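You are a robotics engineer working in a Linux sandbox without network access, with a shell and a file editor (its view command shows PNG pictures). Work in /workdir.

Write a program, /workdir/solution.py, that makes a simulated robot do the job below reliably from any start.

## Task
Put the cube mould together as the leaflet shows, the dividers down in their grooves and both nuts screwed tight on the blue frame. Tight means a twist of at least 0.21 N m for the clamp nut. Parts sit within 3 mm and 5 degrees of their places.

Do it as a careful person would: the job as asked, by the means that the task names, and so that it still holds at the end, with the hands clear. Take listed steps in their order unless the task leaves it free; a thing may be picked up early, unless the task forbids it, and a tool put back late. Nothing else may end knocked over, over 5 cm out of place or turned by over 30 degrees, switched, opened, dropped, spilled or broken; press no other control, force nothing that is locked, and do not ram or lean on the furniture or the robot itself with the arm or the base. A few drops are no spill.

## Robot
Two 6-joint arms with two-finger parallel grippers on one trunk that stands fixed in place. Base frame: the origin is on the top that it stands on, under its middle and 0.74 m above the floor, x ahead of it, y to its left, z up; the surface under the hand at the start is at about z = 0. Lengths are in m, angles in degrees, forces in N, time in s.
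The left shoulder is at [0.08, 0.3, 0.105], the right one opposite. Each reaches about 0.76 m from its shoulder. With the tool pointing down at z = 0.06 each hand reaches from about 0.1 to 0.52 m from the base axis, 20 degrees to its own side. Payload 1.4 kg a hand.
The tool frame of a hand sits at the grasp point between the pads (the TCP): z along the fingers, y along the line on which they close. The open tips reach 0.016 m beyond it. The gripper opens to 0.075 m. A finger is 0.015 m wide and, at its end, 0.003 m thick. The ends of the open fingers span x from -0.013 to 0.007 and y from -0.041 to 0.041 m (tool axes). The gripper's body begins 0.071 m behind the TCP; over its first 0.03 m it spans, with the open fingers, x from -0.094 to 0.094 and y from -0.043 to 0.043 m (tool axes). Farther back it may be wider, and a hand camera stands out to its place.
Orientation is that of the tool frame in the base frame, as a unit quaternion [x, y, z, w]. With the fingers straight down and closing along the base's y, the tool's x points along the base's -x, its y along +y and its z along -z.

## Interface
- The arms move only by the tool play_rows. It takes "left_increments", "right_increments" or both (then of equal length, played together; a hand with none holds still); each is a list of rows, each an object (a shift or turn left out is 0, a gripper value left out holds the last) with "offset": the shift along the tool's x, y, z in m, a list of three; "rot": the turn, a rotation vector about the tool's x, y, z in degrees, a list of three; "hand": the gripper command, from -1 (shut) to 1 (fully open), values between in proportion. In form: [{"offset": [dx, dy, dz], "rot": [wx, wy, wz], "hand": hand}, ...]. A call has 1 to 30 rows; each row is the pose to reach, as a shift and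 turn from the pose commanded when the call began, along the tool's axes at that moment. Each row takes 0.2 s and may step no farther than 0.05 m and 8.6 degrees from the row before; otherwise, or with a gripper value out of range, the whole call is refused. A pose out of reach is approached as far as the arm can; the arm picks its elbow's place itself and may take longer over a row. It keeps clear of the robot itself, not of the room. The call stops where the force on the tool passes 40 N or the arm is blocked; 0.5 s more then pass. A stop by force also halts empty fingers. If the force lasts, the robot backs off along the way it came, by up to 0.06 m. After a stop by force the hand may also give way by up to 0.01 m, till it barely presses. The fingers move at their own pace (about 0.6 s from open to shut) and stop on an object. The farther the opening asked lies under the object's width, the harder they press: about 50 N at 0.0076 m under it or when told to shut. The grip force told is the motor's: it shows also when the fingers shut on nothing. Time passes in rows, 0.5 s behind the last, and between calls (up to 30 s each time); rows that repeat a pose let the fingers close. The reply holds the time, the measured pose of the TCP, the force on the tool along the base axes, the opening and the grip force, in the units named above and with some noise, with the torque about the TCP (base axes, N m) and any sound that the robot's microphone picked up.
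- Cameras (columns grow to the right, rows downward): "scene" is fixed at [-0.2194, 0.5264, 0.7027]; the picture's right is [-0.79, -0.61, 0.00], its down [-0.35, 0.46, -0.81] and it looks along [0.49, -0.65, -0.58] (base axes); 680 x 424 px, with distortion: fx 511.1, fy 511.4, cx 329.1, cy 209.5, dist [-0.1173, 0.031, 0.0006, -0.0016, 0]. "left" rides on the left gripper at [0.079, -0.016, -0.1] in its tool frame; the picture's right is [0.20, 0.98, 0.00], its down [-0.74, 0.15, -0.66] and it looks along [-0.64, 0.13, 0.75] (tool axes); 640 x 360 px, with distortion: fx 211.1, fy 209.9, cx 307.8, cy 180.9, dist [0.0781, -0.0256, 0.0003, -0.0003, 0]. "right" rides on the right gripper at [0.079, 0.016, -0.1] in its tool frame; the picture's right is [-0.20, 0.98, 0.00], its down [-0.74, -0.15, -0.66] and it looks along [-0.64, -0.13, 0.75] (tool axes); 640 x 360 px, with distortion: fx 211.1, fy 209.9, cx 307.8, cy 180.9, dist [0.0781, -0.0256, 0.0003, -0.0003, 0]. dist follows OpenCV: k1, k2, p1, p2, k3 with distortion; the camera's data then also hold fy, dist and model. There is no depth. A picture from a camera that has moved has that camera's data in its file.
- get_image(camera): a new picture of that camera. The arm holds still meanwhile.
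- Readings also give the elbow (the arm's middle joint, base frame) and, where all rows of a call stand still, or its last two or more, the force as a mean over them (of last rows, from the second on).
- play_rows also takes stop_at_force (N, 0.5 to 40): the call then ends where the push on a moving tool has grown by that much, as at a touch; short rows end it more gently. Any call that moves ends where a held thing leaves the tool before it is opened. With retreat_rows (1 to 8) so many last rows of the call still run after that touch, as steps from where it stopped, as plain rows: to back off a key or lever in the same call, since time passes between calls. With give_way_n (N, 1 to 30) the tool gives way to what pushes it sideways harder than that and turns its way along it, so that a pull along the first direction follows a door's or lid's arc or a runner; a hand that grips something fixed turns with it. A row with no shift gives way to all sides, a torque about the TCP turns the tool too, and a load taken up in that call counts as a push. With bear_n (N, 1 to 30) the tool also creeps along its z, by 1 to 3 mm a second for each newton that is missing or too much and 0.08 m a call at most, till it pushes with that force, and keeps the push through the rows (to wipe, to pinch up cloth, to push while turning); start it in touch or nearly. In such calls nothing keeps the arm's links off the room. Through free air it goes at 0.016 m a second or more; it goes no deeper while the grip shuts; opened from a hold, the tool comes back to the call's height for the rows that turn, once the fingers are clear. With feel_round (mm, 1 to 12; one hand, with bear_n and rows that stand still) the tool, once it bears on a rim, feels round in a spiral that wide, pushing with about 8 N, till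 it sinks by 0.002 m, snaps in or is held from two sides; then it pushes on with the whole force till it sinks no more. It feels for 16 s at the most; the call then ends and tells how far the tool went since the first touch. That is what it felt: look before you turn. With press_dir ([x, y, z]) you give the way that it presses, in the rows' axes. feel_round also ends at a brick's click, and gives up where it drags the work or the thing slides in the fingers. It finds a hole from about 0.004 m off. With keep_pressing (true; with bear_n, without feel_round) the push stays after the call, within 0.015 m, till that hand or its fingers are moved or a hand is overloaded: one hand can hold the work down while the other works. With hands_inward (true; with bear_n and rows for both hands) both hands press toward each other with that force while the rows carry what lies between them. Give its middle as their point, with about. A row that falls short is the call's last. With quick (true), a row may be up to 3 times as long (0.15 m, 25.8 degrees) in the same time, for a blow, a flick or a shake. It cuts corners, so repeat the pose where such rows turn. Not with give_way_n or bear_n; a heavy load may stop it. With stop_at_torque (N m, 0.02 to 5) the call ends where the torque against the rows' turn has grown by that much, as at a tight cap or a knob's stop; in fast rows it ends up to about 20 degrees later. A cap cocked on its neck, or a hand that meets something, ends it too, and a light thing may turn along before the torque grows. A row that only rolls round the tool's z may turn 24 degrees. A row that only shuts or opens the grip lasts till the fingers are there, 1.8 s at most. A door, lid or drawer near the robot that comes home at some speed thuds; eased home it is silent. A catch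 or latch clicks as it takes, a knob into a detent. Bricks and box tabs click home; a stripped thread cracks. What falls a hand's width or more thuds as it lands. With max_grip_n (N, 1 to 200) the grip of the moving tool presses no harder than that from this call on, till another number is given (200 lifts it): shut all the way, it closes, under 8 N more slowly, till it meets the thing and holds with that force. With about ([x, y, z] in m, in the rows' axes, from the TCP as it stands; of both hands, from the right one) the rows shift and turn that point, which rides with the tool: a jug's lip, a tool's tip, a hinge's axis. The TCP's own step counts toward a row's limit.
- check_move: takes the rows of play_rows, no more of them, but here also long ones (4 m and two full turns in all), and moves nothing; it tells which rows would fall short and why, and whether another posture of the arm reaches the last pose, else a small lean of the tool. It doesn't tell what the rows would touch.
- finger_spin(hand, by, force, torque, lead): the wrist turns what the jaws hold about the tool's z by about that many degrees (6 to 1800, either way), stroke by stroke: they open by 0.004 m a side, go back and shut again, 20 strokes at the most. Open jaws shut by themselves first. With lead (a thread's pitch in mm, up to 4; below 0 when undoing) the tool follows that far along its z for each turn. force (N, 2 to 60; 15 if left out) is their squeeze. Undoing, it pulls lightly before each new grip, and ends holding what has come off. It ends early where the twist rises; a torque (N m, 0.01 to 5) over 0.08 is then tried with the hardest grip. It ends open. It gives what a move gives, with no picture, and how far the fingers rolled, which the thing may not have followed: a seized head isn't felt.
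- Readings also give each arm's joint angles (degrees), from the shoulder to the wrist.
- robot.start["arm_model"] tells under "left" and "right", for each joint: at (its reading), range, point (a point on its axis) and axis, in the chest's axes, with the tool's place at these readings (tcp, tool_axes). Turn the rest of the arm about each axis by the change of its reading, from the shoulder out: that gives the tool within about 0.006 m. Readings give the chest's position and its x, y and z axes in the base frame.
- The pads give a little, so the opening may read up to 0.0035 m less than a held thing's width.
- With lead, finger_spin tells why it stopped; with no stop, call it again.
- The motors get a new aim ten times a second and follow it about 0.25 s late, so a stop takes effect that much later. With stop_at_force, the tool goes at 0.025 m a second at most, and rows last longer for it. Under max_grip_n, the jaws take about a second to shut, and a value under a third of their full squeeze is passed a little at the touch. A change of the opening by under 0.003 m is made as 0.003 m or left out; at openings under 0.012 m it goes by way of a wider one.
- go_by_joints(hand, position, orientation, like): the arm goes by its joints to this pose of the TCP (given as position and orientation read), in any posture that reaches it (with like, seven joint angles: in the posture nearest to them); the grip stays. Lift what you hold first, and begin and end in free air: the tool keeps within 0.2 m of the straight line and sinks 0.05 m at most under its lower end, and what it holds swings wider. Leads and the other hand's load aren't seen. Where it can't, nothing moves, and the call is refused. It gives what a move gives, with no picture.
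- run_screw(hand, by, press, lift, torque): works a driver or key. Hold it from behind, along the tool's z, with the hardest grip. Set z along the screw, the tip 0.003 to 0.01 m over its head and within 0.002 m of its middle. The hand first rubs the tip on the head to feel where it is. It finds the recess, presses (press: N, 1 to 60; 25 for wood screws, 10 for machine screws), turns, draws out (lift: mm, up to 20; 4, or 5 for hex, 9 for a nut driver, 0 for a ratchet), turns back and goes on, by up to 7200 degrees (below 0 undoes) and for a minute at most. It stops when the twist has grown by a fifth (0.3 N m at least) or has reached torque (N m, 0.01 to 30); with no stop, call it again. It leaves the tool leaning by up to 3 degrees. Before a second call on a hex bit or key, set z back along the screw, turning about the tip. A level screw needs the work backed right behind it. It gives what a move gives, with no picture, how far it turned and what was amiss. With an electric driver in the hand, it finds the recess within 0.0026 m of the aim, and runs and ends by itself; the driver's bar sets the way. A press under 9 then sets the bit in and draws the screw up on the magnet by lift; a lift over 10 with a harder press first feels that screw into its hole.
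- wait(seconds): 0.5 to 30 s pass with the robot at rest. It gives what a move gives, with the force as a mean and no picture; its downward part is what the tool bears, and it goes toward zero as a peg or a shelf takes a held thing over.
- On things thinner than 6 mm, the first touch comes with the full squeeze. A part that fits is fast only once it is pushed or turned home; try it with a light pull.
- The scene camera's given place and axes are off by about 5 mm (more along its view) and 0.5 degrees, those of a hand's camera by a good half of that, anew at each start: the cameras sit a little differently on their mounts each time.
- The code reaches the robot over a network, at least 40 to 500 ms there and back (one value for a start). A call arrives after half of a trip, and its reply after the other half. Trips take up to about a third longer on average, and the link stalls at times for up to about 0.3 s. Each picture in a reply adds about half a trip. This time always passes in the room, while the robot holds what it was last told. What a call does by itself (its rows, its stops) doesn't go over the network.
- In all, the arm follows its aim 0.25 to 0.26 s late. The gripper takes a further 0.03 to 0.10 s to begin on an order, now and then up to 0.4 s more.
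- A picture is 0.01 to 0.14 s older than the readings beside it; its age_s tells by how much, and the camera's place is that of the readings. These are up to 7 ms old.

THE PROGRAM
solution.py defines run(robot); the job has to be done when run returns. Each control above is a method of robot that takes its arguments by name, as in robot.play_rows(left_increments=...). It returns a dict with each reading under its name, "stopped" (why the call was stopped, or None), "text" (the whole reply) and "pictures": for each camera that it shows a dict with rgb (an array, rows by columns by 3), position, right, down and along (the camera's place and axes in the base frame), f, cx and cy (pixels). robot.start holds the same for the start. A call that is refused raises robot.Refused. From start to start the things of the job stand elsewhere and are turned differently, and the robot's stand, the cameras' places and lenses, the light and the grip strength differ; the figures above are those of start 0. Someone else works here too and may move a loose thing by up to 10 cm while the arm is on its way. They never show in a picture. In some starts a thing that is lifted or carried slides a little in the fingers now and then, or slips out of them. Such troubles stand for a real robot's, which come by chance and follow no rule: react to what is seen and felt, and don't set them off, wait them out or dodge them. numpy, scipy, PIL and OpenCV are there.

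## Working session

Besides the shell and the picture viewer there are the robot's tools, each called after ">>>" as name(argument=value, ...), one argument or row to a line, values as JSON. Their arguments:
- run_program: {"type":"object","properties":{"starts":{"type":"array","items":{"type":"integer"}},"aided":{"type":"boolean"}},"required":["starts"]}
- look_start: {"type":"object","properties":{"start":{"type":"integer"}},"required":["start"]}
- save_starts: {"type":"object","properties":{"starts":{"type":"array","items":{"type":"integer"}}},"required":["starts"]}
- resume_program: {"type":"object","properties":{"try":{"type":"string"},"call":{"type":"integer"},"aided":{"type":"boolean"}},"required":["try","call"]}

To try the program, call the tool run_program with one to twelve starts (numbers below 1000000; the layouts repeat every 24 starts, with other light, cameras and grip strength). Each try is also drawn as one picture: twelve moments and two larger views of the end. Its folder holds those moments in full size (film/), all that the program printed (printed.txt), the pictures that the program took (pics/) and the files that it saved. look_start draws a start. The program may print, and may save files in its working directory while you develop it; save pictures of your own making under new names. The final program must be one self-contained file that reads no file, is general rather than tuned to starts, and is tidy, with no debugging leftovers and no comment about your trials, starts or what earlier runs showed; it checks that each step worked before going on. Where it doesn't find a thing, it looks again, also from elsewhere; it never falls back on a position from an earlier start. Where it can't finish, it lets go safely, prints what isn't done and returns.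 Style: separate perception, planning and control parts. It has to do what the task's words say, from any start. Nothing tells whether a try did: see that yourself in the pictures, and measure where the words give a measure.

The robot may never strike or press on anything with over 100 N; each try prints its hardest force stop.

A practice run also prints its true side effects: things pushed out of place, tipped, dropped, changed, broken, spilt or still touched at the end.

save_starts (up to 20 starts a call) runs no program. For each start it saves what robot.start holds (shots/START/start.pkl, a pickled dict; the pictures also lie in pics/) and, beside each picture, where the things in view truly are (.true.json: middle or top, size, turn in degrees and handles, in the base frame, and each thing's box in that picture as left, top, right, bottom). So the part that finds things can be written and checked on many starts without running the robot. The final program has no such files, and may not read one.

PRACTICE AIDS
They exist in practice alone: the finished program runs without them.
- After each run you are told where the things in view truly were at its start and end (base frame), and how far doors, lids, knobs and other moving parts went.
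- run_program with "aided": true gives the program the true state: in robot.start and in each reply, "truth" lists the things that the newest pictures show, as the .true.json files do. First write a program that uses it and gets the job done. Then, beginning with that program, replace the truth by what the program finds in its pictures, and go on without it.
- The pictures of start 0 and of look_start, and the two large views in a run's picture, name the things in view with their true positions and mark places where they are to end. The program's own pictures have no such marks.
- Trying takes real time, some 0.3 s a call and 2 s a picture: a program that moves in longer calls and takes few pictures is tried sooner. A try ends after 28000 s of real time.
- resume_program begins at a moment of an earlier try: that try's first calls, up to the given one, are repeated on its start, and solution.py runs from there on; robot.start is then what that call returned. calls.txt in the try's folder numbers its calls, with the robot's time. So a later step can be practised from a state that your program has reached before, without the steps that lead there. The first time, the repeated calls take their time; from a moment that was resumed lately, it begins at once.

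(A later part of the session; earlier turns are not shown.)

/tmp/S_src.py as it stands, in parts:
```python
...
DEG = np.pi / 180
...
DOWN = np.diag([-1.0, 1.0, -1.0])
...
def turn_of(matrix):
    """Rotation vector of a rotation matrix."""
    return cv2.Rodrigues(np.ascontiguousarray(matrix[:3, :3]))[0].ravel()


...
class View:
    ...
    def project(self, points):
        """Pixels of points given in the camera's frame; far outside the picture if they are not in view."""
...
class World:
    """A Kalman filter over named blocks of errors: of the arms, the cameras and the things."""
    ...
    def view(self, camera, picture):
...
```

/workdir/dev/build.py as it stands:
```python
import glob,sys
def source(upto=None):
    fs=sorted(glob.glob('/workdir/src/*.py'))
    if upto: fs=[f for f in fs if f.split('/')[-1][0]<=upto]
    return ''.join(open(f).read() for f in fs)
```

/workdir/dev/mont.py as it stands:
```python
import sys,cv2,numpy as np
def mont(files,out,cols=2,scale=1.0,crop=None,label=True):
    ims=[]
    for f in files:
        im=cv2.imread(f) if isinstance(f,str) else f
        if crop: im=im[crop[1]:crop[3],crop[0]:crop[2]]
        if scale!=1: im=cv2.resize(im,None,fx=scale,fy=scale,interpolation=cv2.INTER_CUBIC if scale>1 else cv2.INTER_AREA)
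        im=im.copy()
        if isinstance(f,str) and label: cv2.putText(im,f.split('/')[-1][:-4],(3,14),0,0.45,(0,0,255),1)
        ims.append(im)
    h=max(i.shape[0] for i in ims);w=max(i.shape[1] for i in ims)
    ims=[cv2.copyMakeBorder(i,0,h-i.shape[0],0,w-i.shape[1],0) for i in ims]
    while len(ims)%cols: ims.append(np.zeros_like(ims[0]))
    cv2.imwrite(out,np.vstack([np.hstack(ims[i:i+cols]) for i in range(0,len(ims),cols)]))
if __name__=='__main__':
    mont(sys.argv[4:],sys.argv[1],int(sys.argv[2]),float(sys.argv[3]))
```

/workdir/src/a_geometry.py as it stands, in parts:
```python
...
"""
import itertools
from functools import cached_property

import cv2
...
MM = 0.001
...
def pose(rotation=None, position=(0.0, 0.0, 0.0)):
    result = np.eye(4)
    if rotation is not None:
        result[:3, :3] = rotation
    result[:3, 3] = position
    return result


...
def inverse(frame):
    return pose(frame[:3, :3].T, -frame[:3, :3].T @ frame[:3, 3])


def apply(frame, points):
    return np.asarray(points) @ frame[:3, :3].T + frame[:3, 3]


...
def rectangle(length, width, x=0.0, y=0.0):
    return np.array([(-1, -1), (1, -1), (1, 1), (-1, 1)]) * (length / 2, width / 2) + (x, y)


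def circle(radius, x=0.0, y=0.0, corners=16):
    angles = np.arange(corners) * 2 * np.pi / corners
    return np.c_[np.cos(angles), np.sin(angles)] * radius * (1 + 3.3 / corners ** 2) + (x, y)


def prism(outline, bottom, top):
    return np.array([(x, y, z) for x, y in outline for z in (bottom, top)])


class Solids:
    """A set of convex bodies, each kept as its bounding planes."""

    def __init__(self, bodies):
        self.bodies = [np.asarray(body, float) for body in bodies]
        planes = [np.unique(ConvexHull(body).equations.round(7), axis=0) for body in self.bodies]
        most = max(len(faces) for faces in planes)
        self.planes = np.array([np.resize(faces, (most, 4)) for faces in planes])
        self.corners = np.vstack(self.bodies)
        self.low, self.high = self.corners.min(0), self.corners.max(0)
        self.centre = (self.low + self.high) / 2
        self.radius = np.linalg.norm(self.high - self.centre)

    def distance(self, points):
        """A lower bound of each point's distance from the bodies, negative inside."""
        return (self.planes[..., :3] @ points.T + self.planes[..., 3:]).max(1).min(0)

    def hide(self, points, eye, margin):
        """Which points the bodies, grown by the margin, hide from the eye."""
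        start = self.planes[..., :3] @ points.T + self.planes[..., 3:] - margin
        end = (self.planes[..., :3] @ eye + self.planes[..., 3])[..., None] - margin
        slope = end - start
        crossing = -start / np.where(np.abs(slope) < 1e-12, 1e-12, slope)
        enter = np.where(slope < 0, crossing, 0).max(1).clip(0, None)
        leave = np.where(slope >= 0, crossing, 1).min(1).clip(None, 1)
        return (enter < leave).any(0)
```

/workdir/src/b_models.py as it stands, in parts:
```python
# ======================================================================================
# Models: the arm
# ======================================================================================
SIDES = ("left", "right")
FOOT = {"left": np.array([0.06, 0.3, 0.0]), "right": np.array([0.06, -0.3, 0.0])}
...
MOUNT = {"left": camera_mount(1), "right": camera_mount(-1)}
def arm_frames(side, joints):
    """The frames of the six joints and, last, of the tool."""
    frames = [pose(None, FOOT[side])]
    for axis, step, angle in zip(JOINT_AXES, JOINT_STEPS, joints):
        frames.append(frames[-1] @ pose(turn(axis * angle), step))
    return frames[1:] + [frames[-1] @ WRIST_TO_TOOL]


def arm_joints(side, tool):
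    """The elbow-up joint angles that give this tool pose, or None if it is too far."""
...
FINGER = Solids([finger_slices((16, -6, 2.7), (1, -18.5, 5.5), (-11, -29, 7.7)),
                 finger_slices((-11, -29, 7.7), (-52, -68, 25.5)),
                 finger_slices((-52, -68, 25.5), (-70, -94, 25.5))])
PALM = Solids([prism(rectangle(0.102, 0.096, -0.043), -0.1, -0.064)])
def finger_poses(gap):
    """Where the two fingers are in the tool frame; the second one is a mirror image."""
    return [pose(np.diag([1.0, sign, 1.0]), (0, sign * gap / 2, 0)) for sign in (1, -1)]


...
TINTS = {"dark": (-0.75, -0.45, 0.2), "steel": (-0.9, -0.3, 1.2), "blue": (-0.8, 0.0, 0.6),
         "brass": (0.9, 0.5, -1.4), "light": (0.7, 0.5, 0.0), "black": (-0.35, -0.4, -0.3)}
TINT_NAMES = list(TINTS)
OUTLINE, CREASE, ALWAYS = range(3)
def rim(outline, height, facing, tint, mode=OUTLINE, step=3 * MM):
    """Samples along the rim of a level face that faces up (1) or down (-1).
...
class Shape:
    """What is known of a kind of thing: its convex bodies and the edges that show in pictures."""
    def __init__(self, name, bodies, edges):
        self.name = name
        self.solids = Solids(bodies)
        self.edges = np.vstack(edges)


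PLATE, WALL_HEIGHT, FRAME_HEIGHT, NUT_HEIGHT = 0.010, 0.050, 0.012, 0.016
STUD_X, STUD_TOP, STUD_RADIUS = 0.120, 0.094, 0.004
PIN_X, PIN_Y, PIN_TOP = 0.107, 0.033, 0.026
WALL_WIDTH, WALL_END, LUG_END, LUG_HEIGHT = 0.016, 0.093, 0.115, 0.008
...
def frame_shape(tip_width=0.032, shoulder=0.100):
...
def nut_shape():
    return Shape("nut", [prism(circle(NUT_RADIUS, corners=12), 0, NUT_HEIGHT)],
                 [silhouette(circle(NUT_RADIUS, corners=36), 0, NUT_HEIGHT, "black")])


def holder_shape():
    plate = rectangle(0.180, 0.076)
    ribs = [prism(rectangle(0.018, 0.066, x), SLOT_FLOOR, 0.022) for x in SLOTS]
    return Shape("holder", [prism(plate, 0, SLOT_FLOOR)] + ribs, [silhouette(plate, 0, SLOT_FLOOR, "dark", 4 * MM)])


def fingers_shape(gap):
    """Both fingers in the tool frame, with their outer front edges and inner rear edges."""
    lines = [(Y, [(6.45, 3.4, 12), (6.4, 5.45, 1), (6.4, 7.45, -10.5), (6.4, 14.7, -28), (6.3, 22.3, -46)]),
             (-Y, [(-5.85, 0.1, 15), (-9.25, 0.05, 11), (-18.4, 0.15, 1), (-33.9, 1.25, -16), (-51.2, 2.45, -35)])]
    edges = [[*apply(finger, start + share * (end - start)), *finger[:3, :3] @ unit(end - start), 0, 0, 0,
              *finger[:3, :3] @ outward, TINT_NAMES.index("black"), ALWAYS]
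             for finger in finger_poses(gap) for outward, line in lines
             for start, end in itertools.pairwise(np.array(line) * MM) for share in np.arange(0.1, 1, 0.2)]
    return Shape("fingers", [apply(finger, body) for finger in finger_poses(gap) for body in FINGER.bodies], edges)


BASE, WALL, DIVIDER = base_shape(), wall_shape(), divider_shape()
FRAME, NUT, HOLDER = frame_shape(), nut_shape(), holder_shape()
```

```bash
cd /workdir; python3 - <<'E'
import sys
sys.path.insert(0,'dev')
from S import *
L=pickle.load(open('runs/007_start7/log.pkl','rb'))
last=None
for a,b in zip(L,L[1:]+[None]):
    if a[0]!='move': continue
    tag=b[1] if b and b[0]=='tag' else ''
    r=a[3];m=np.array(r['left_position']);R=Rotation.from_quat(r['left_orientation']).as_matrix()
    c=a[2][:3,3];o=np.array([.33,.42,.1])
    print(f"{tag:6s} cmd {((c-o)*1e3).round(1)} meas {((m-o)*1e3).round(1)} rot {(turn_of(R@DOWN.T)/DEG).round(2)} F {r['left_ft_force']}")
E
grep -v '^left_\|^right_\|^chest\|^clock' runs/007_start7/printed.txt | cut -c1-300
```

```text
       cmd [0. 0. 0.] meas [ 0.9 -0.9 -1.6] rot [-0.11  0.57  0.23] F [1.4, 0.0, 0.2]
step0  cmd [0.5 0.  0. ] meas [ 0.9 -0.9 -1.6] rot [-0.11  0.57  0.23] F [1.2, 0.7, 0.6]
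step0  cmd [1. 0. 0.] meas [ 1.  -1.4 -1.6] rot [-0.11  0.57  0.11] F [1.5, 0.4, 0.1]
step0  cmd [1.5 0.  0. ] meas [ 1.  -1.3 -1.6] rot [-0.11  0.57  0.11] F [0.1, -0.9, 1.0]
step0  cmd [2. 0. 0.] meas [ 1.1 -1.2 -1.5] rot [-0.11  0.57  0.11] F [-0.9, -0.4, 0.1]
step0  cmd [2.5 0.  0. ] meas [ 1.2 -1.2 -1.5] rot [-0.11  0.57  0.11] F [0.1, 0.2, -0.2]
step0  cmd [3. 0. 0.] meas [ 2.9 -0.6 -0.6] rot [0.   0.34 0.11] F [-1.3, -0.6, -0.4]
step0  cmd [2.5 0.  0. ] meas [ 2.7 -1.2 -0.3] rot [0.   0.34 0.  ] F [-0.6, -0.5, -0.4]
step0  cmd [2. 0. 0.] meas [ 2.4 -0.1 -0.3] rot [0.   0.34 0.23] F [-0.1, -0.8, -0.5]
step0  cmd [1.5 0.  0. ] meas [ 2.3  0.2 -0.4] rot [0.   0.34 0.23] F [3.6, 1.0, 1.2]
step0  cmd [1. 0. 0.] meas [ 2.2  0.  -0.5] rot [-0.    0.46  0.23] F [1.3, -0.5, -0.5]
step0  cmd [0.5 0.  0. ] meas [ 1.4 -0.4 -1.2] rot [-0.11  0.46  0.23] F [0.6, 0.1, 0.6]
step0  cmd [0. 0. 0.] meas [ 1.3 -0.3 -1.2] rot [-0.11  0.46  0.23] F [0.5, -0.3, 0.7]
step0  cmd [-0.5  0.   0. ] meas [ 0.2  0.3 -1. ] rot [-0.11  0.46  0.23] F [0.6, 0.2, -0.5]
step0  cmd [-1.  0.  0.] meas [-0.8 -0.2 -1. ] rot [-0.11  0.46  0.23] F [1.7, 0.8, 0.4]
step0  cmd [-1.5  0.   0. ] meas [-0.8 -0.2 -1. ] rot [-0.11  0.57  0.23] F [0.7, 0.1, 0.1]
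step0  cmd [-2.  0.  0.] meas [-1.   0.2 -1. ] rot [-0.11  0.57  0.23] F [0.6, -0.2, 0.6]
step0  cmd [-2.5  0.   0. ] meas [-1.   0.1 -1. ] rot [-0.11  0.57  0.23] F [1.1, -0.1, -0.6]
step0  cmd [-3.  0.  0.] meas [-2.5 -1.5 -0.7] rot [-0.11  0.57  0.  ] F [4.2, 2.1, 1.5]
step0  cmd [-2.5  0.   0. ] meas [-2.6 -0.7 -0.5] rot [-0.11  0.57  0.11] F [0.1, -0.5, 0.1]
step0  cmd [-2.  0.  0.] meas [-2.6 -0.7 -0.4] rot [-0.11  0.57  0.11] F [-0.3, 0.7, 0.1]
step0  cmd [-1.5  0.   0. ] meas [-2.2 -0.5 -0.1] rot [-0.11  0.57  0.11] F [-0.5, 0.4, -0.6]
step0  cmd [-1.  0.  0.] meas [-1.9 -0.9 -0.3] rot [-0.11  0.34  0.11] F [-1.8, 0.2, -0.1]
step0  cmd [-0.5  0.   0. ] meas [-1.9 -0.9 -0.3] rot [-0.11  0.34  0.11] F [-1.4, -0.9, -0.9]
step0  cmd [0. 0. 0.] meas [-1.9 -0.9 -0.2] rot [-0.11  0.34  0.11] F [-1.3, -0.2, -0.8]
step1  cmd [0.  0.5 0. ] meas [-0.7 -0.5  0.7] rot [0.   0.23 0.11] F [-0.7, -0.8, -0.3]
step1  cmd [0. 1. 0.] meas [-1.1  0.1  0.7] rot [0.   0.23 0.23] F [-0.3, -0.8, -0.1]
step1  cmd [0.  1.5 0. ] meas [-1.1  0.1  0.7] rot [0.   0.23 0.23] F [-0.8, -0.1, -0.1]
step1  cmd [0. 2. 0.] meas [-0.9  0.7 -0.1] rot [0.   0.34 0.23] F [-1.2, -0.2, -0.2]
step1  cmd [0.  2.5 0. ] meas [-0.9  0.7 -0.1] rot [0.   0.34 0.23] F [-1.0, -0.8, -0.7]
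step1  cmd [0. 3. 0.] meas [-0.1  1.6  0.6] rot [0.   0.23 0.23] F [-2.0, -1.4, -2.4]
step1  cmd [0.  2.5 0. ] meas [0.3 1.3 0.9] rot [0.11 0.11 0.23] F [-1.8, -1.5, 0.3]
step1  cmd [0. 2. 0.] meas [0.3 1.4 0.8] rot [0.11 0.11 0.23] F [-2.4, -0.4, -1.0]
step1  cmd [0.  1.5 0. ] meas [1.  1.4 0.9] rot [0.11 0.   0.11] F [1.1, -0.4, 0.2]
step1  cmd [0. 1. 0.] meas [0.9 1.3 0.8] rot [0.11 0.   0.11] F [0.8, 0.0, -0.1]
step1  cmd [0.  0.5 0. ] meas [0.2 0.3 0.2] rot [0.   0.23 0.  ] F [1.9, 0.1, 1.0]
step1  cmd [0. 0. 0.] meas [0.1 0.3 0.1] rot [0.   0.23 0.  ] F [0.9, -0.6, 0.3]
step1  cmd [ 0.  -0.5  0. ] meas [ 0.2 -0.1  0.2] rot [0.   0.23 0.  ] F [0.2, 0.0, 1.0]
step1  cmd [ 0. -1.  0.] meas [0.2 0.  0.1] rot [0.   0.23 0.  ] F [1.0, -0.3, -0.6]
step1  cmd [ 0.  -1.5  0. ] meas [ 0.3 -0.1  0. ] rot [0.   0.23 0.  ] F [0.6, 0.3, 0.5]
step1  cmd [ 0. -2.  0.] meas [0.  0.  0.3] rot [0.   0.23 0.  ] F [1.4, 1.1, 0.1]
step1  cmd [ 0.  -2.5  0. ] meas [ 0.3 -1.2  0.3] rot [0.   0.23 0.  ] F [1.4, -0.4, 0.5]
step1  cmd [ 0. -3.  0.] meas [ 0.3 -1.2  0.3] rot [0.   0.23 0.  ] F [0.9, 1.1, 0.6]
step1  cmd [ 0.  -2.5  0. ] meas [-0.2 -1.5 -0.9] rot [0.   0.34 0.  ] F [1.1, 1.7, -0.4]
step1  cmd [ 0. -2.  0.] meas [-0.4 -1.1 -0.9] rot [0.   0.34 0.  ] F [1.3, 0.0, 0.6]
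step1  cmd [ 0.  -1.5  0. ] meas [-0.4 -1.2 -0.9] rot [0.   0.34 0.  ] F [0.8, 0.7, 0.0]
step1  cmd [ 0. -1.  0.] meas [-0.4 -1.  -0.7] rot [0.   0.34 0.  ] F [0.0, 0.5, 0.2]
step1  cmd [ 0.  -0.5  0. ] meas [-0.3 -1.  -0.7] rot [0.   0.34 0.  ] F [0.5, 0.3, -0.1]
step1  cmd [0. 0. 0.] meas [-1.1 -0.2 -0.7] rot [0.   0.34 0.23] F [1.5, -0.9, -0.2]
step2  cmd [0.  0.  0.5] meas [-0.9 -0.7 -0.7] rot [0.   0.34 0.11] F [-0.3, -0.3, -0.3]
step2  cmd [0. 0. 1.] meas [-0.7 -0.8 -0.4] rot [0.   0.46 0.11] F [0.1, 0.1, -0.4]
step2  cmd [0.  0.  1.5] meas [-0.7 -0.8 -0.4] rot [0.   0.46 0.11] F [-0.5, -0.8, -0.6]
step2  cmd [0. 0. 2.] meas [-0.5 -0.4  0.5] rot [0.   0.34 0.11] F [0.7, 0.3, -0.7]
step2  cmd [0.  0.  2.5] meas [-0.4 -0.4  0.5] rot [0.   0.34 0.11] F [0.2, 0.4, -0.5]
step2  cmd [0. 0. 3.] meas [-0.4 -0.4  0.6] rot [0.   0.34 0.11] F [-0.4, -0.5, 0.1]
step2  cmd [0.  0.  2.5] meas [-0.4 -0.4  0.6] rot [0.   0.34 0.11] F [0.3, -0.1, -0.5]
step2  cmd [0. 0. 2.] meas [-0.3 -0.4  0.6] rot [0.   0.34 0.11] F [-0.6, -0.4, 0.4]
step2  cmd [0.  0.  1.5] meas [-0.2 -0.3  0.6] rot [0.   0.23 0.11] F [-0.1, 0.2, 0.6]
step2  cmd [0. 0. 1.] meas [ 0.  -0.2  0.5] rot [0.   0.23 0.11] F [0.4, -0.6, 0.4]
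step2  cmd [0.  0.  0.5] meas [ 0.  -0.2  0.5] rot [0.   0.23 0.11] F [0.7, -0.4, -0.2]
step2  cmd [0. 0. 0.] meas [ 0.4 -0.1  0.4] rot [0.11 0.11 0.  ] F [1.8, -0.1, 0.2]
step2  cmd [ 0.   0.  -0.5] meas [0.5 0.1 0.1] rot [0.11 0.   0.11] F [1.1, 0.6, 1.0]
step2  cmd [ 0.  0. -1.] meas [0.4 0.1 0.1] rot [0.11 0.   0.11] F [0.0, -0.1, -0.3]
step2  cmd [ 0.   0.  -1.5] meas [ 0.6 -0.1 -0.9] rot [0.11 0.   0.11] F [0.1, 0.0, 1.3]
step2  cmd [ 0.  0. -2.] meas [ 0.6 -0.2 -0.9] rot [0.11 0.11 0.11] F [0.3, 0.0, -0.2]
step2  cmd [ 0.   0.  -2.5] meas [ 0.3 -0.2 -1.9] rot [0.11 0.   0.  ] F [0.9, -0.3, 0.8]
step2  cmd [ 0.  0. -3.] meas [ 0.3 -0.3 -1.9] rot [0.11 0.11 0.  ] F [0.2, 0.4, 0.0]
step2  cmd [ 0.   0.  -2.5] meas [ 0.2 -0.3 -1.9] rot [0.11 0.11 0.  ] F [0.7, 0.4, 0.7]
step2  cmd [ 0.  0. -2.] meas [ 0.1 -0.3 -1.9] rot [0.11 0.11 0.  ] F [0.4, 0.5, -0.4]
step2  cmd [ 0.   0.  -1.5] meas [ 0.1 -0.3 -1.9] rot [0.11 0.11 0.  ] F [0.4, 0.2, 0.1]
step2  cmd [ 0.  0. -1.] meas [-0.1 -0.4 -1.8] rot [0.   0.11 0.  ] F [-0.5, -0.8, -1.0]
step2  cmd [ 0.   0.  -0.5] meas [ 0.  -1.2 -1.4] rot [0.   0.23 0.  ] F [-0.1, -0.9, -0.6]
step2  cmd [0. 0. 0.] meas [ 0.1 -0.6 -0.6] rot [0.   0.23 0.  ] F [-1.2, -0.3, -0.2]
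big0   cmd [3. 0. 0.] meas [3.1 0.1 1.7] rot [ 0.23 -0.23  0.  ] F [-1.5, -1.5, -1.1]
big0   cmd [3. 0. 0.] meas [ 3.3 -0.2  1.7] rot [ 0.23 -0.34  0.  ] F [-0.3, 0.1, -0.7]
big0   cmd [0. 0. 0.] meas [ 1.6 -1.   0.7] rot [0.11 0.   0.  ] F [3.3, 2.1, 0.8]
big0   cmd [0. 0. 0.] meas [ 0.9 -0.2  0.1] rot [0.   0.23 0.11] F [1.0, 1.2, 0.1]
big0   cmd [-3.  0.  0.] meas [-1.8 -0.1 -0.9] rot [0.   0.34 0.11] F [3.5, 0.3, 0.7]
big0   cmd [-3.  0.  0.] meas [-1.8 -0.3 -1. ] rot [0.   0.34 0.11] F [1.4, 0.5, 0.1]
big0   cmd [0. 0. 0.] meas [-1.2 -1.  -0.9] rot [0.   0.34 0.  ] F [-1.2, -0.3, -0.7]
big0   cmd [0. 0. 0.] meas [-1.2 -1.  -0.9] rot [0.   0.34 0.  ] F [-0.8, -0.6, -1.8]
big1   cmd [0. 3. 0.] meas [-0.5  1.6  0.2] rot [0.11 0.11 0.  ] F [-0.9, -0.5, -0.4]
big1   cmd [0. 3. 0.] meas [-0.5  1.7  0.2] rot [0.11 0.   0.11] F [-0.8, -1.6, 0.7]
big1   cmd [0. 0. 0.] meas [0.  0.3 0.5] rot [0.11 0.   0.  ] F [-0.5, 0.6, -0.3]
big1   cmd [0. 0. 0.] meas [0.  0.4 0.5] rot [0.11 0.   0.  ] F [-0.4, 0.0, -0.4]
big1   cmd [ 0. -3.  0.] meas [ 0.8 -1.9  0.6] rot [0.11 0.   0.  ] F [-0.2, 0.9, 0.2]
big1   cmd [ 0. -3.  0.] meas [ 0.8 -1.8  0.6] rot [0.11 0.   0.  ] F [0.4, -0.1, 1.0]
big1   cmd [0. 0. 0.] meas [ 0.3 -0.4  0.2] rot [0.11 0.   0.11] F [0.6, -0.7, 0.3]
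big1   cmd [0. 0. 0.] meas [ 0.2 -0.5  0.2] rot [0.11 0.   0.11] F [1.0, -0.4, 0.8]
big2   cmd [0. 0. 3.] meas [-0.9 -1.1  0.6] rot [0.   0.34 0.11] F [0.3, -1.1, -1.2]
big2   cmd [0. 0. 3.] meas [-1.  -1.1  0.7] rot [0.   0.34 0.11] F [-0.3, -1.2, -0.4]
big2   cmd [0. 0. 0.] meas [ 0.1 -0.9  0.4] rot [0.   0.23 0.  ] F [-0.9, 0.0, -0.9]
big2   cmd [0. 0. 0.] meas [-0.1 -0.8  0.5] rot [0.   0.23 0.11] F [0.1, -1.2, 0.5]
big2   cmd [ 0.  0. -3.] meas [ 0.6 -0.7 -1.7] rot [0.11 0.   0.  ] F [0.7, 0.7, 0.6]
big2   cmd [ 0.  0. -3.] meas [ 0.5 -0.6 -1.7] rot [0.11 0.   0.  ] F [0.2, 0.2, -0.5]
big2   cmd [0. 0. 0.] meas [-0.4  0.3 -0.2] rot [0.   0.11 0.11] F [-2.3, -1.6, -1.6]
big2   cmd [0. 0. 0.] meas [-0.1  0.2 -0.2] rot [0.11 0.11 0.11] F [-1.1, -1.5, -0.6]
       cmd [0. 0. 0.] meas [ 0.1  0.2 -0.2] rot [0.11 0.   0.  ] F [0.7, -0.6, 0.0]
       cmd [  0.   0. -60.] meas [  0.5  -0.2 -56.8] rot [ 0.23 -0.34  0.  ] F [0.2, -0.7, 0.7]
down   cmd [  0.    0.  -61.5] meas [  0.6  -0.1 -58.7] rot [ 0.23 -0.34  0.  ] F [0.5, -0.4, 0.9]
down   cmd [  0.   0. -63.] meas [  1.    0.  -60.7] rot [ 0.23 -0.34  0.  ] F [0.7, -0.9, 0.4]
down   cmd [  0.    0.  -64.5] meas [  1.    0.1 -62.1] rot [ 0.23 -0.34  0.  ] F [0.7, 0.3, 1.0]
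down   cmd [  0.   0. -66.] meas [  1.   -0.8 -64. ] rot [ 0.23 -0.23 -0.11] F [-3.7, -1.8, 0.1]
down   cmd [  0.    0.  -67.5] meas [  0.6  -0.3 -64.9] rot [ 0.23 -0.23  0.  ] F [0.3, -0.7, 0.4]
down   cmd [  0.   0. -69.] meas [  1.1   0.1 -65.9] rot [ 0.23 -0.34  0.  ] F [0.3, -0.1, 0.0]
down   cmd [  0.    0.  -70.5] meas [  0.7   0.  -67.8] rot [ 0.23 -0.34  0.  ] F [-0.6, 0.5, 0.5]
down   cmd [  0.   0. -72.] meas [  0.5  -0.2 -69.4] rot [ 0.23 -0.34  0.  ] F [-0.4, -0.3, 0.5]
down   cmd [  0.    0.  -73.5] meas [  0.5   0.1 -71.2] rot [ 0.23 -0.34  0.  ] F [1.1, 0.4, 0.9]
down   cmd [  0.   0. -75.] meas [  0.6  -0.7 -73. ] rot [ 0.23 -0.34 -0.11] F [1.3, 0.8, -0.5]
down   cmd [  0.    0.  -76.5] meas [  1.    0.  -73.8] rot [ 0.23 -0.34  0.  ] F [0.2, 0.2, 0.7]
down   cmd [  0.   0. -78.] meas [  0.7  -0.3 -75.9] rot [ 0.23 -0.34  0.  ] F [0.1, -0.5, 0.3]
down   cmd [  0.    0.  -79.5] meas [  0.6  -0.2 -76.5] rot [ 0.23 -0.34  0.  ] F [0.1, -0.5, 0.9]
down   cmd [  0.   0. -81.] meas [  0.8   0.  -79. ] rot [ 0.23 -0.34  0.  ] F [0.6, 0.2, 0.0]
down   cmd [  0.    0.  -82.5] meas [  0.8   0.5 -81.3] rot [ 0.23 -0.34  0.11] F [1.7, 0.5, 1.0]
down   cmd [  0.   0. -84.] meas [  0.6   0.1 -82.4] rot [ 0.23 -0.34  0.  ] F [0.4, -0.3, -0.1]
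down   cmd [  0.    0.  -85.5] meas [  1.   -0.5 -83.6] rot [ 0.23 -0.34 -0.11] F [2.8, 1.4, 0.8]
down   cmd [  0.   0. -87.] meas [  0.    0.4 -85.5] rot [ 0.23 -0.34  0.11] F [0.3, -0.4, 2.1]
down   cmd [  0.    0.  -88.5] meas [  0.1   0.1 -85.5] rot [ 0.23 -0.34  0.11] F [-0.8, 0.0, 1.6]
down   cmd [  0.   0. -90.] meas [  0.2   0.  -85.6] rot [ 0.23 -0.34  0.  ] F [-0.9, -0.1, 2.5]
down   cmd [  0.    0.  -91.5] meas [  0.3  -0.1 -85.7] rot [ 0.23 -0.34  0.  ] F [0.5, 0.5, 4.0]
down   cmd [  0.   0. -93.] meas [  0.4  -0.1 -85.8] rot [ 0.23 -0.34  0.  ] F [-0.2, -0.1, 4.7]
down   cmd [  0.    0.  -94.5] meas [  0.3  -0.3 -86.2] rot [ 0.23 -0.34  0.  ] F [-0.6, 0.2, 7.4]
down   cmd [  0.   0. -96.] meas [  0.3  -0.1 -86.1] rot [ 0.23 -0.34  0.  ] F [0.8, 0.1, 7.6]
down   cmd [  0.    0.  -97.5] meas [  0.3  -0.1 -86.2] rot [ 0.23 -0.34  0.  ] F [1.1, 0.2, 7.4]
down   cmd [  0.   0. -99.] meas [  0.3  -0.1 -86.3] rot [ 0.23 -0.34  0.  ] F [0.5, 0.1, 8.9]
down   cmd [   0.     0.  -100.5] meas [  0.3  -0.1 -86.3] rot [ 0.23 -0.34  0.  ] F [1.4, -0.3, 8.9]
down   cmd [   0.    0. -102.] meas [  0.2  -0.1 -86.5] rot [ 0.23 -0.34  0.  ] F [0.8, 0.6, 11.0]
down   cmd [   0.     0.  -103.5] meas [  0.2  -0.1 -86.5] rot [ 0.23 -0.34  0.  ] F [1.1, 0.0, 12.0]
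down   cmd [   0.    0. -105.] meas [  0.2  -0.1 -86.7] rot [ 0.34 -0.46  0.  ] F [1.8, -0.8, 13.6]
down   cmd [   0.     0.  -106.5] meas [  0.2  -0.1 -86.7] rot [ 0.34 -0.46  0.  ] F [0.2, -0.1, 12.6]
down   cmd [   0.    0. -108.] meas [  0.3   0.  -87. ] rot [ 0.34 -0.46  0.  ] F [0.9, -0.2, 14.8]
down   cmd [   0.     0.  -109.5] meas [  0.4  -0.1 -87.1] rot [ 0.34 -0.46  0.  ] F [0.6, -1.5, 15.0]
down   cmd [   0.    0. -111.] meas [  0.4  -0.1 -87.2] rot [ 0.34 -0.46  0.  ] F [1.4, -0.8, 15.5]
down   cmd [   0.     0.  -112.5] meas [  0.4  -0.1 -87.4] rot [ 0.34 -0.46  0.  ] F [1.2, -0.5, 18.5]
down   cmd [   0.    0. -114.] meas [  0.4  -0.1 -87.4] rot [ 0.34 -0.46  0.  ] F [0.7, -0.6, 18.3]
down   cmd [   0.     0.  -115.5] meas [  0.3  -0.1 -87.4] rot [ 0.34 -0.46  0.  ] F [1.8, -0.9, 18.6]
down   cmd [   0.    0. -117.] meas [  0.1   0.1 -87.4] rot [ 0.34 -0.46  0.  ] F [0.9, -0.7, 20.4]
down   cmd [   0.     0.  -118.5] meas [  0.2  -0.3 -87.5] rot [ 0.46 -0.46  0.  ] F [-1.8, -2.0, 18.9]
down   cmd [   0.    0. -120.] meas [  0.    0.  -87.5] rot [ 0.57 -0.57  0.  ] F [0.2, -1.4, 21.1]
slide  cmd [   0.    1. -120.] meas [ -0.1   0.3 -87.6] rot [ 0.57 -0.57  0.  ] F [1.1, -2.4, 21.6]
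slide  cmd [   0.    2. -120.] meas [ -0.1   0.3 -87.5] rot [ 0.57 -0.57  0.  ] F [0.5, -1.7, 20.4]
slide  cmd [   0.    3. -120.] meas [ -0.1   0.5 -87.6] rot [ 0.57 -0.57  0.  ] F [-0.1, -3.1, 20.0]
slide  cmd [   0.    4. -120.] meas [ -0.1   0.6 -87.7] rot [ 0.57 -0.57  0.  ] F [0.2, -4.4, 21.6]
slide  cmd [   0.    5. -120.] meas [ -0.1   0.8 -87.7] rot [ 0.46 -0.57 -0.  ] F [-0.8, -3.8, 20.6]
slide  cmd [   0.    4. -120.] meas [ -0.1   0.7 -87.7] rot [ 0.46 -0.57 -0.  ] F [-1.0, -4.1, 21.3]
slide  cmd [   0.    3. -120.] meas [ -0.1   0.6 -87.6] rot [ 0.46 -0.69  0.  ] F [0.4, -1.8, 19.6]
slide  cmd [   0.    2. -120.] meas [  0.    0.4 -87.6] rot [ 0.46 -0.69  0.  ] F [-0.1, -1.4, 19.6]
slide  cmd [   0.    1. -120.] meas [  0.    0.3 -87.7] rot [ 0.57 -0.69  0.  ] F [-0.1, -1.5, 21.0]
slide  cmd [   0.    0. -120.] meas [  0.    0.3 -87.7] rot [ 0.57 -0.69  0.  ] F [0.6, -1.7, 21.9]
slide  cmd [   0.   -1. -120.] meas [  0.3  -1.2 -87.6] rot [ 0.69 -0.57 -0.23] F [-0.7, -1.0, 22.3]
slide  cmd [   0.   -2. -120.] meas [  0.   -0.8 -87.6] rot [ 1.03 -0.57 -0.11] F [1.0, -1.9, 21.0]
slide  cmd [   0.   -3. -120.] meas [  0.3  -1.4 -87.6] rot [ 1.15 -0.57 -0.11] F [-0.1, -1.1, 18.7]
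slide  cmd [   0.   -4. -120.] meas [  0.1  -1.4 -87.7] rot [ 1.38 -0.69 -0.11] F [-0.3, -1.4, 20.7]
slide  cmd [   0.   -5. -120.] meas [  0.4  -1.7 -87.6] rot [ 1.49 -0.69 -0.23] F [0.2, -0.4, 19.5]
slide  cmd [   0.   -4. -120.] meas [ -0.1  -0.6 -87.7] rot [ 1.49 -0.69  0.  ] F [0.2, -1.0, 20.6]
slide  cmd [   0.   -3. -120.] meas [ -0.1  -0.4 -87.8] rot [ 1.6  -0.69  0.  ] F [-1.5, -2.6, 21.2]
slide  cmd [   0.   -2. -120.] meas [ -0.1  -0.5 -87.7] rot [ 1.6  -0.69  0.  ] F [-1.0, -1.2, 20.2]
slide  cmd [   0.   -1. -120.] meas [ -0.1  -0.3 -87.8] rot [ 1.49 -0.57  0.  ] F [-0.6, -3.3, 20.1]
slide  cmd [   0.    0. -120.] meas [ -0.1  -0.2 -87.7] rot [ 1.49 -0.57  0.  ] F [-0.8, -3.9, 20.2]
up     cmd [   0.     0.  -118.5] meas [ -0.1  -0.2 -87.7] rot [ 1.49 -0.57  0.  ] F [-1.0, -3.4, 19.2]
up     cmd [   0.    0. -117.] meas [ -0.1  -0.2 -87.5] rot [ 1.49 -0.57  0.  ] F [-1.7, -3.0, 17.7]
up     cmd [   0.     0.  -115.5] meas [ -0.1  -0.2 -87.5] rot [ 1.49 -0.57  0.  ] F [-0.6, -2.5, 17.9]
up     cmd [   0.    0. -114.] meas [ -0.1  -0.2 -87.4] rot [ 1.49 -0.57  0.  ] F [-0.9, -2.1, 16.7]
up     cmd [   0.     0.  -112.5] meas [ -0.1  -0.2 -87.3] rot [ 1.49 -0.57  0.  ] F [-1.1, -2.5, 16.1]
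up     cmd [   0.    0. -111.] meas [ -0.1  -0.2 -87.3] rot [ 1.49 -0.57  0.  ] F [-1.7, -2.4, 14.9]
up     cmd [   0.     0.  -109.5] meas [  0.1  -0.5 -87. ] rot [ 1.49 -0.57  0.  ] F [-2.6, -1.6, 13.5]
up     cmd [   0.    0. -108.] meas [  0.1  -0.5 -87. ] rot [ 1.49 -0.57  0.  ] F [-1.3, -3.2, 13.0]
up     cmd [   0.     0.  -106.5] meas [  0.1  -0.3 -86.8] rot [ 1.26 -0.69  0.  ] F [-1.3, -2.0, 11.9]
up     cmd [   0.    0. -105.] meas [  0.1  -0.5 -86.8] rot [ 1.26 -0.57  0.  ] F [-2.9, -1.7, 10.2]
       cmd [   0.    0. -105.] meas [  0.1  -0.4 -86.7] rot [ 1.26 -0.57  0.  ] F [-1.9, -2.4, 10.5]
       cmd [   0.    0. -105.] meas [  0.1  -0.4 -86.7] rot [ 1.26 -0.57  0.  ] F [-0.9, -1.2, 9.9]
after  cmd [  0.   0. -90.] meas [ -0.7  -1.4 -85.8] rot [ 0.92 -0.23  0.  ] F [-1.8, -1.1, 2.7]
force  cmd [   0.    0. -120.] meas [ -2.9  -1.9 -85.7] rot [ 0.34  0.46 -0.  ] F [-1.0, -1.1, 1.8]
after  cmd [ -2.9  -1.9 -70.7] meas [ -0.3  -0.7 -74.4] rot [0.34 0.57 0.  ] F [-0.4, 0.3, -1.4]
left joints allow a turn about the tool's z of: [100.0, -140.0]
left joints allow a turn about the tool's z of: [100.0, -140.0]
left joints allow a turn about the tool's z of: [100.0, -140.0]
STOP stopped in row 1 (left hand): the force on the tool changed by as much as was asked; the commanded pose now lies on the row's line, as far along as the tool got []
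left joints allow a turn about the tool's z of: [100.0, -140.0]
stopped in row 1 (left hand): the force on the tool changed by as much as was asked; the commanded pose now lies on the row's line, as far along as the tool got
left joints allow a turn about the tool's z of: [100.0, -140.0]
```

```bash
cd /workdir; python3 - <<'E'
import re
s=open('src/a_geometry.py').read()
s=s.replace("from functools import cached_property\n","")
s=s.replace('''class Solids:''','''def balls(points, radius=0.0):
    """Rows of centre and radius."""
    return np.c_[points, np.full(len(points), radius)]


def moved_balls(frame, rows):
    return np.c_[apply(frame, rows[:, :3]), rows[:, 3]]


def surface_points(bodies, step):
    """The corners of convex bodies and points about a step apart on their faces."""
    points = []
    for body in bodies:
        for triangle in body[ConvexHull(body).simplices]:
            count = int(2 * np.linalg.norm(np.ptp(triangle, axis=0)) / step) + 1
            first, second = np.triu_indices(count + 1)
            points.append(np.c_[first, second - first, count - second] @ triangle / count)
    points = np.vstack(points)
    outer = np.argsort(-np.linalg.norm(points - points.mean(0), axis=1))
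    _, first = np.unique((points[outer] / step).round(), axis=0, return_index=True)
    return np.vstack([*bodies, points[outer[first]]])


class Solids:''')
open('src/a_geometry.py','w').write(s)
s=open('src/b_models.py').read()
s=s.replace('''# ======================================================================================
# Models: the things''','''def strung(start, end, count, radius):
    return balls(np.linspace(start, end, count), radius)


FINGER_BALLS = balls(surface_points(FINGER.bodies, 7 * MM))
WRIST_BALLS = np.vstack([balls(surface_points(PALM.bodies, 16 * MM), 2 * MM),
                         strung((-0.044, 0, -0.118), (-0.044, 0, -0.166), 3, 0.037),
                         strung((-0.015, 0, -0.125), (0.079, 0, -0.11), 6, 0.016)])
LINK_BALLS = {1: strung((0, 0, 0.06), (0, 0, 0.264), 6, 0.044),
              2: np.vstack([strung((0, 0, 0), (0.05, 0, 0.055), 3, 0.052),
                            strung((0.08, 0, 0.06), (0.245, 0, 0.06), 6, 0.043)]),
              3: np.array([(0, 0, -0.035, 0.04), (0.04, 0, -0.074, 0.041)])}


def hand_balls(side, gap):
    """Balls that cover a hand with its camera, in the tool frame."""
    camera = balls([apply(MOUNT[side], (0, 0, -0.008))], 0.023)
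    return np.vstack([moved_balls(finger, FINGER_BALLS) for finger in finger_poses(gap)] + [WRIST_BALLS, camera])


def link_balls(frames):
    return np.vstack([moved_balls(frames[joint], rows) for joint, rows in LINK_BALLS.items()])


def pedestal(side):
    x, y, _ = FOOT[side]
    return [prism(circle(0.046, x + 0.005, y, 8), 0, 0.14), prism(rectangle(0.075, 0.205, x, y), 0, 0.008)]


MAST = [prism(circle(0.052, corners=12), 0, 0.115),
        np.vstack([prism(circle(0.03, x, corners=8), z, z + 0.01) for x, z in ((0, 0.1), (-0.2, 0.7))])]
PEDESTALS = {side: Solids(pedestal(side)) for side in SIDES}
TRUNK = Solids(MAST)


# ======================================================================================
# Models: the things''')
s=s.replace('''        self.edges = np.vstack(edges)
''','''        self.edges = np.vstack(edges)

    @functools.cached_property
    def balls(self):
        return balls(surface_points(self.solids.bodies, 9 * MM))
''')
s=s.replace('''def fingers_shape(gap):''','''def leaflet_shape():
    """A board that leans back over its foot; it faces -y."""
    profile = [(-0.0965, 0.0), (-0.0965, 0.008), (0.054, 0.265), (0.06, 0.262), (0.0965, 0.0)]
    foot = rim(rectangle(0.42, 0.193), 0.002, 1, "paper", ALWAYS, 8 * MM)
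    return Shape("leaflet", [[(x, y, z) for x in (-0.21, 0.21) for y, z in profile]], [foot[foot[:, 1] < -0.096]])


def fingers_shape(gap):''')
s=s.replace('''"black": (-0.35, -0.4, -0.3)}''','''"black": (-0.35, -0.4, -0.3),
         "paper": (-0.7, 0.0, 1.0)}''')
s=s.replace("FRAME, NUT, HOLDER = frame_shape(), nut_shape(), holder_shape()","FRAME, NUT, HOLDER, LEAFLET = frame_shape(), nut_shape(), holder_shape(), leaflet_shape()")
open('src/b_models.py','w').write(s)
s=open('src/a_geometry.py').read()
s=s.replace("import itertools\n","import functools\nimport itertools\n")
open('src/a_geometry.py','w').write(s)
E
python3 - <<'E'
import sys
sys.path.insert(0,'/workdir/dev')
from S import *
print(len(FINGER_BALLS),len(WRIST_BALLS),len(WALL.balls),len(FRAME.balls),len(DIVIDER.balls))
ims=[]
for i in (4,6,13,17):
    d=pickle.load(open(f'/workdir/shots/{i}/start.pkl','rb'))
    w=World();v=w.view('scene',d['pictures']['scene']);k=1.5
    im=cv2.resize(d['pictures']['scene']['rgb'][:,:,::-1],None,fx=k,fy=k,interpolation=cv2.INTER_CUBIC)
    for side in SIDES:
        T=pose(Rotation.from_quat(d[side+'_orientation']).as_matrix(),d[side+'_position'])
        fr=arm_frames(side,arm_joints(side,T))
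        B=np.vstack([link_balls(fr),moved_balls(fr[-1],hand_balls(side,0.075)),balls(PEDESTALS[side].corners),balls(TRUNK.corners)])
        P=apply(inverse(v.told),B[:,:3]);px=v.project(P)
        for p,r,z in zip(px,B[:,3],P[:,2]): cv2.circle(im,tuple(((p+.5)*k).astype(int)),int(r/z*v.focal[0]*k+0.9),(0,0,255),1)
    ims.append(im)
mont(ims,'/workdir/pics/m.png',2)
E
```

```text
389 143 417 496 57
```

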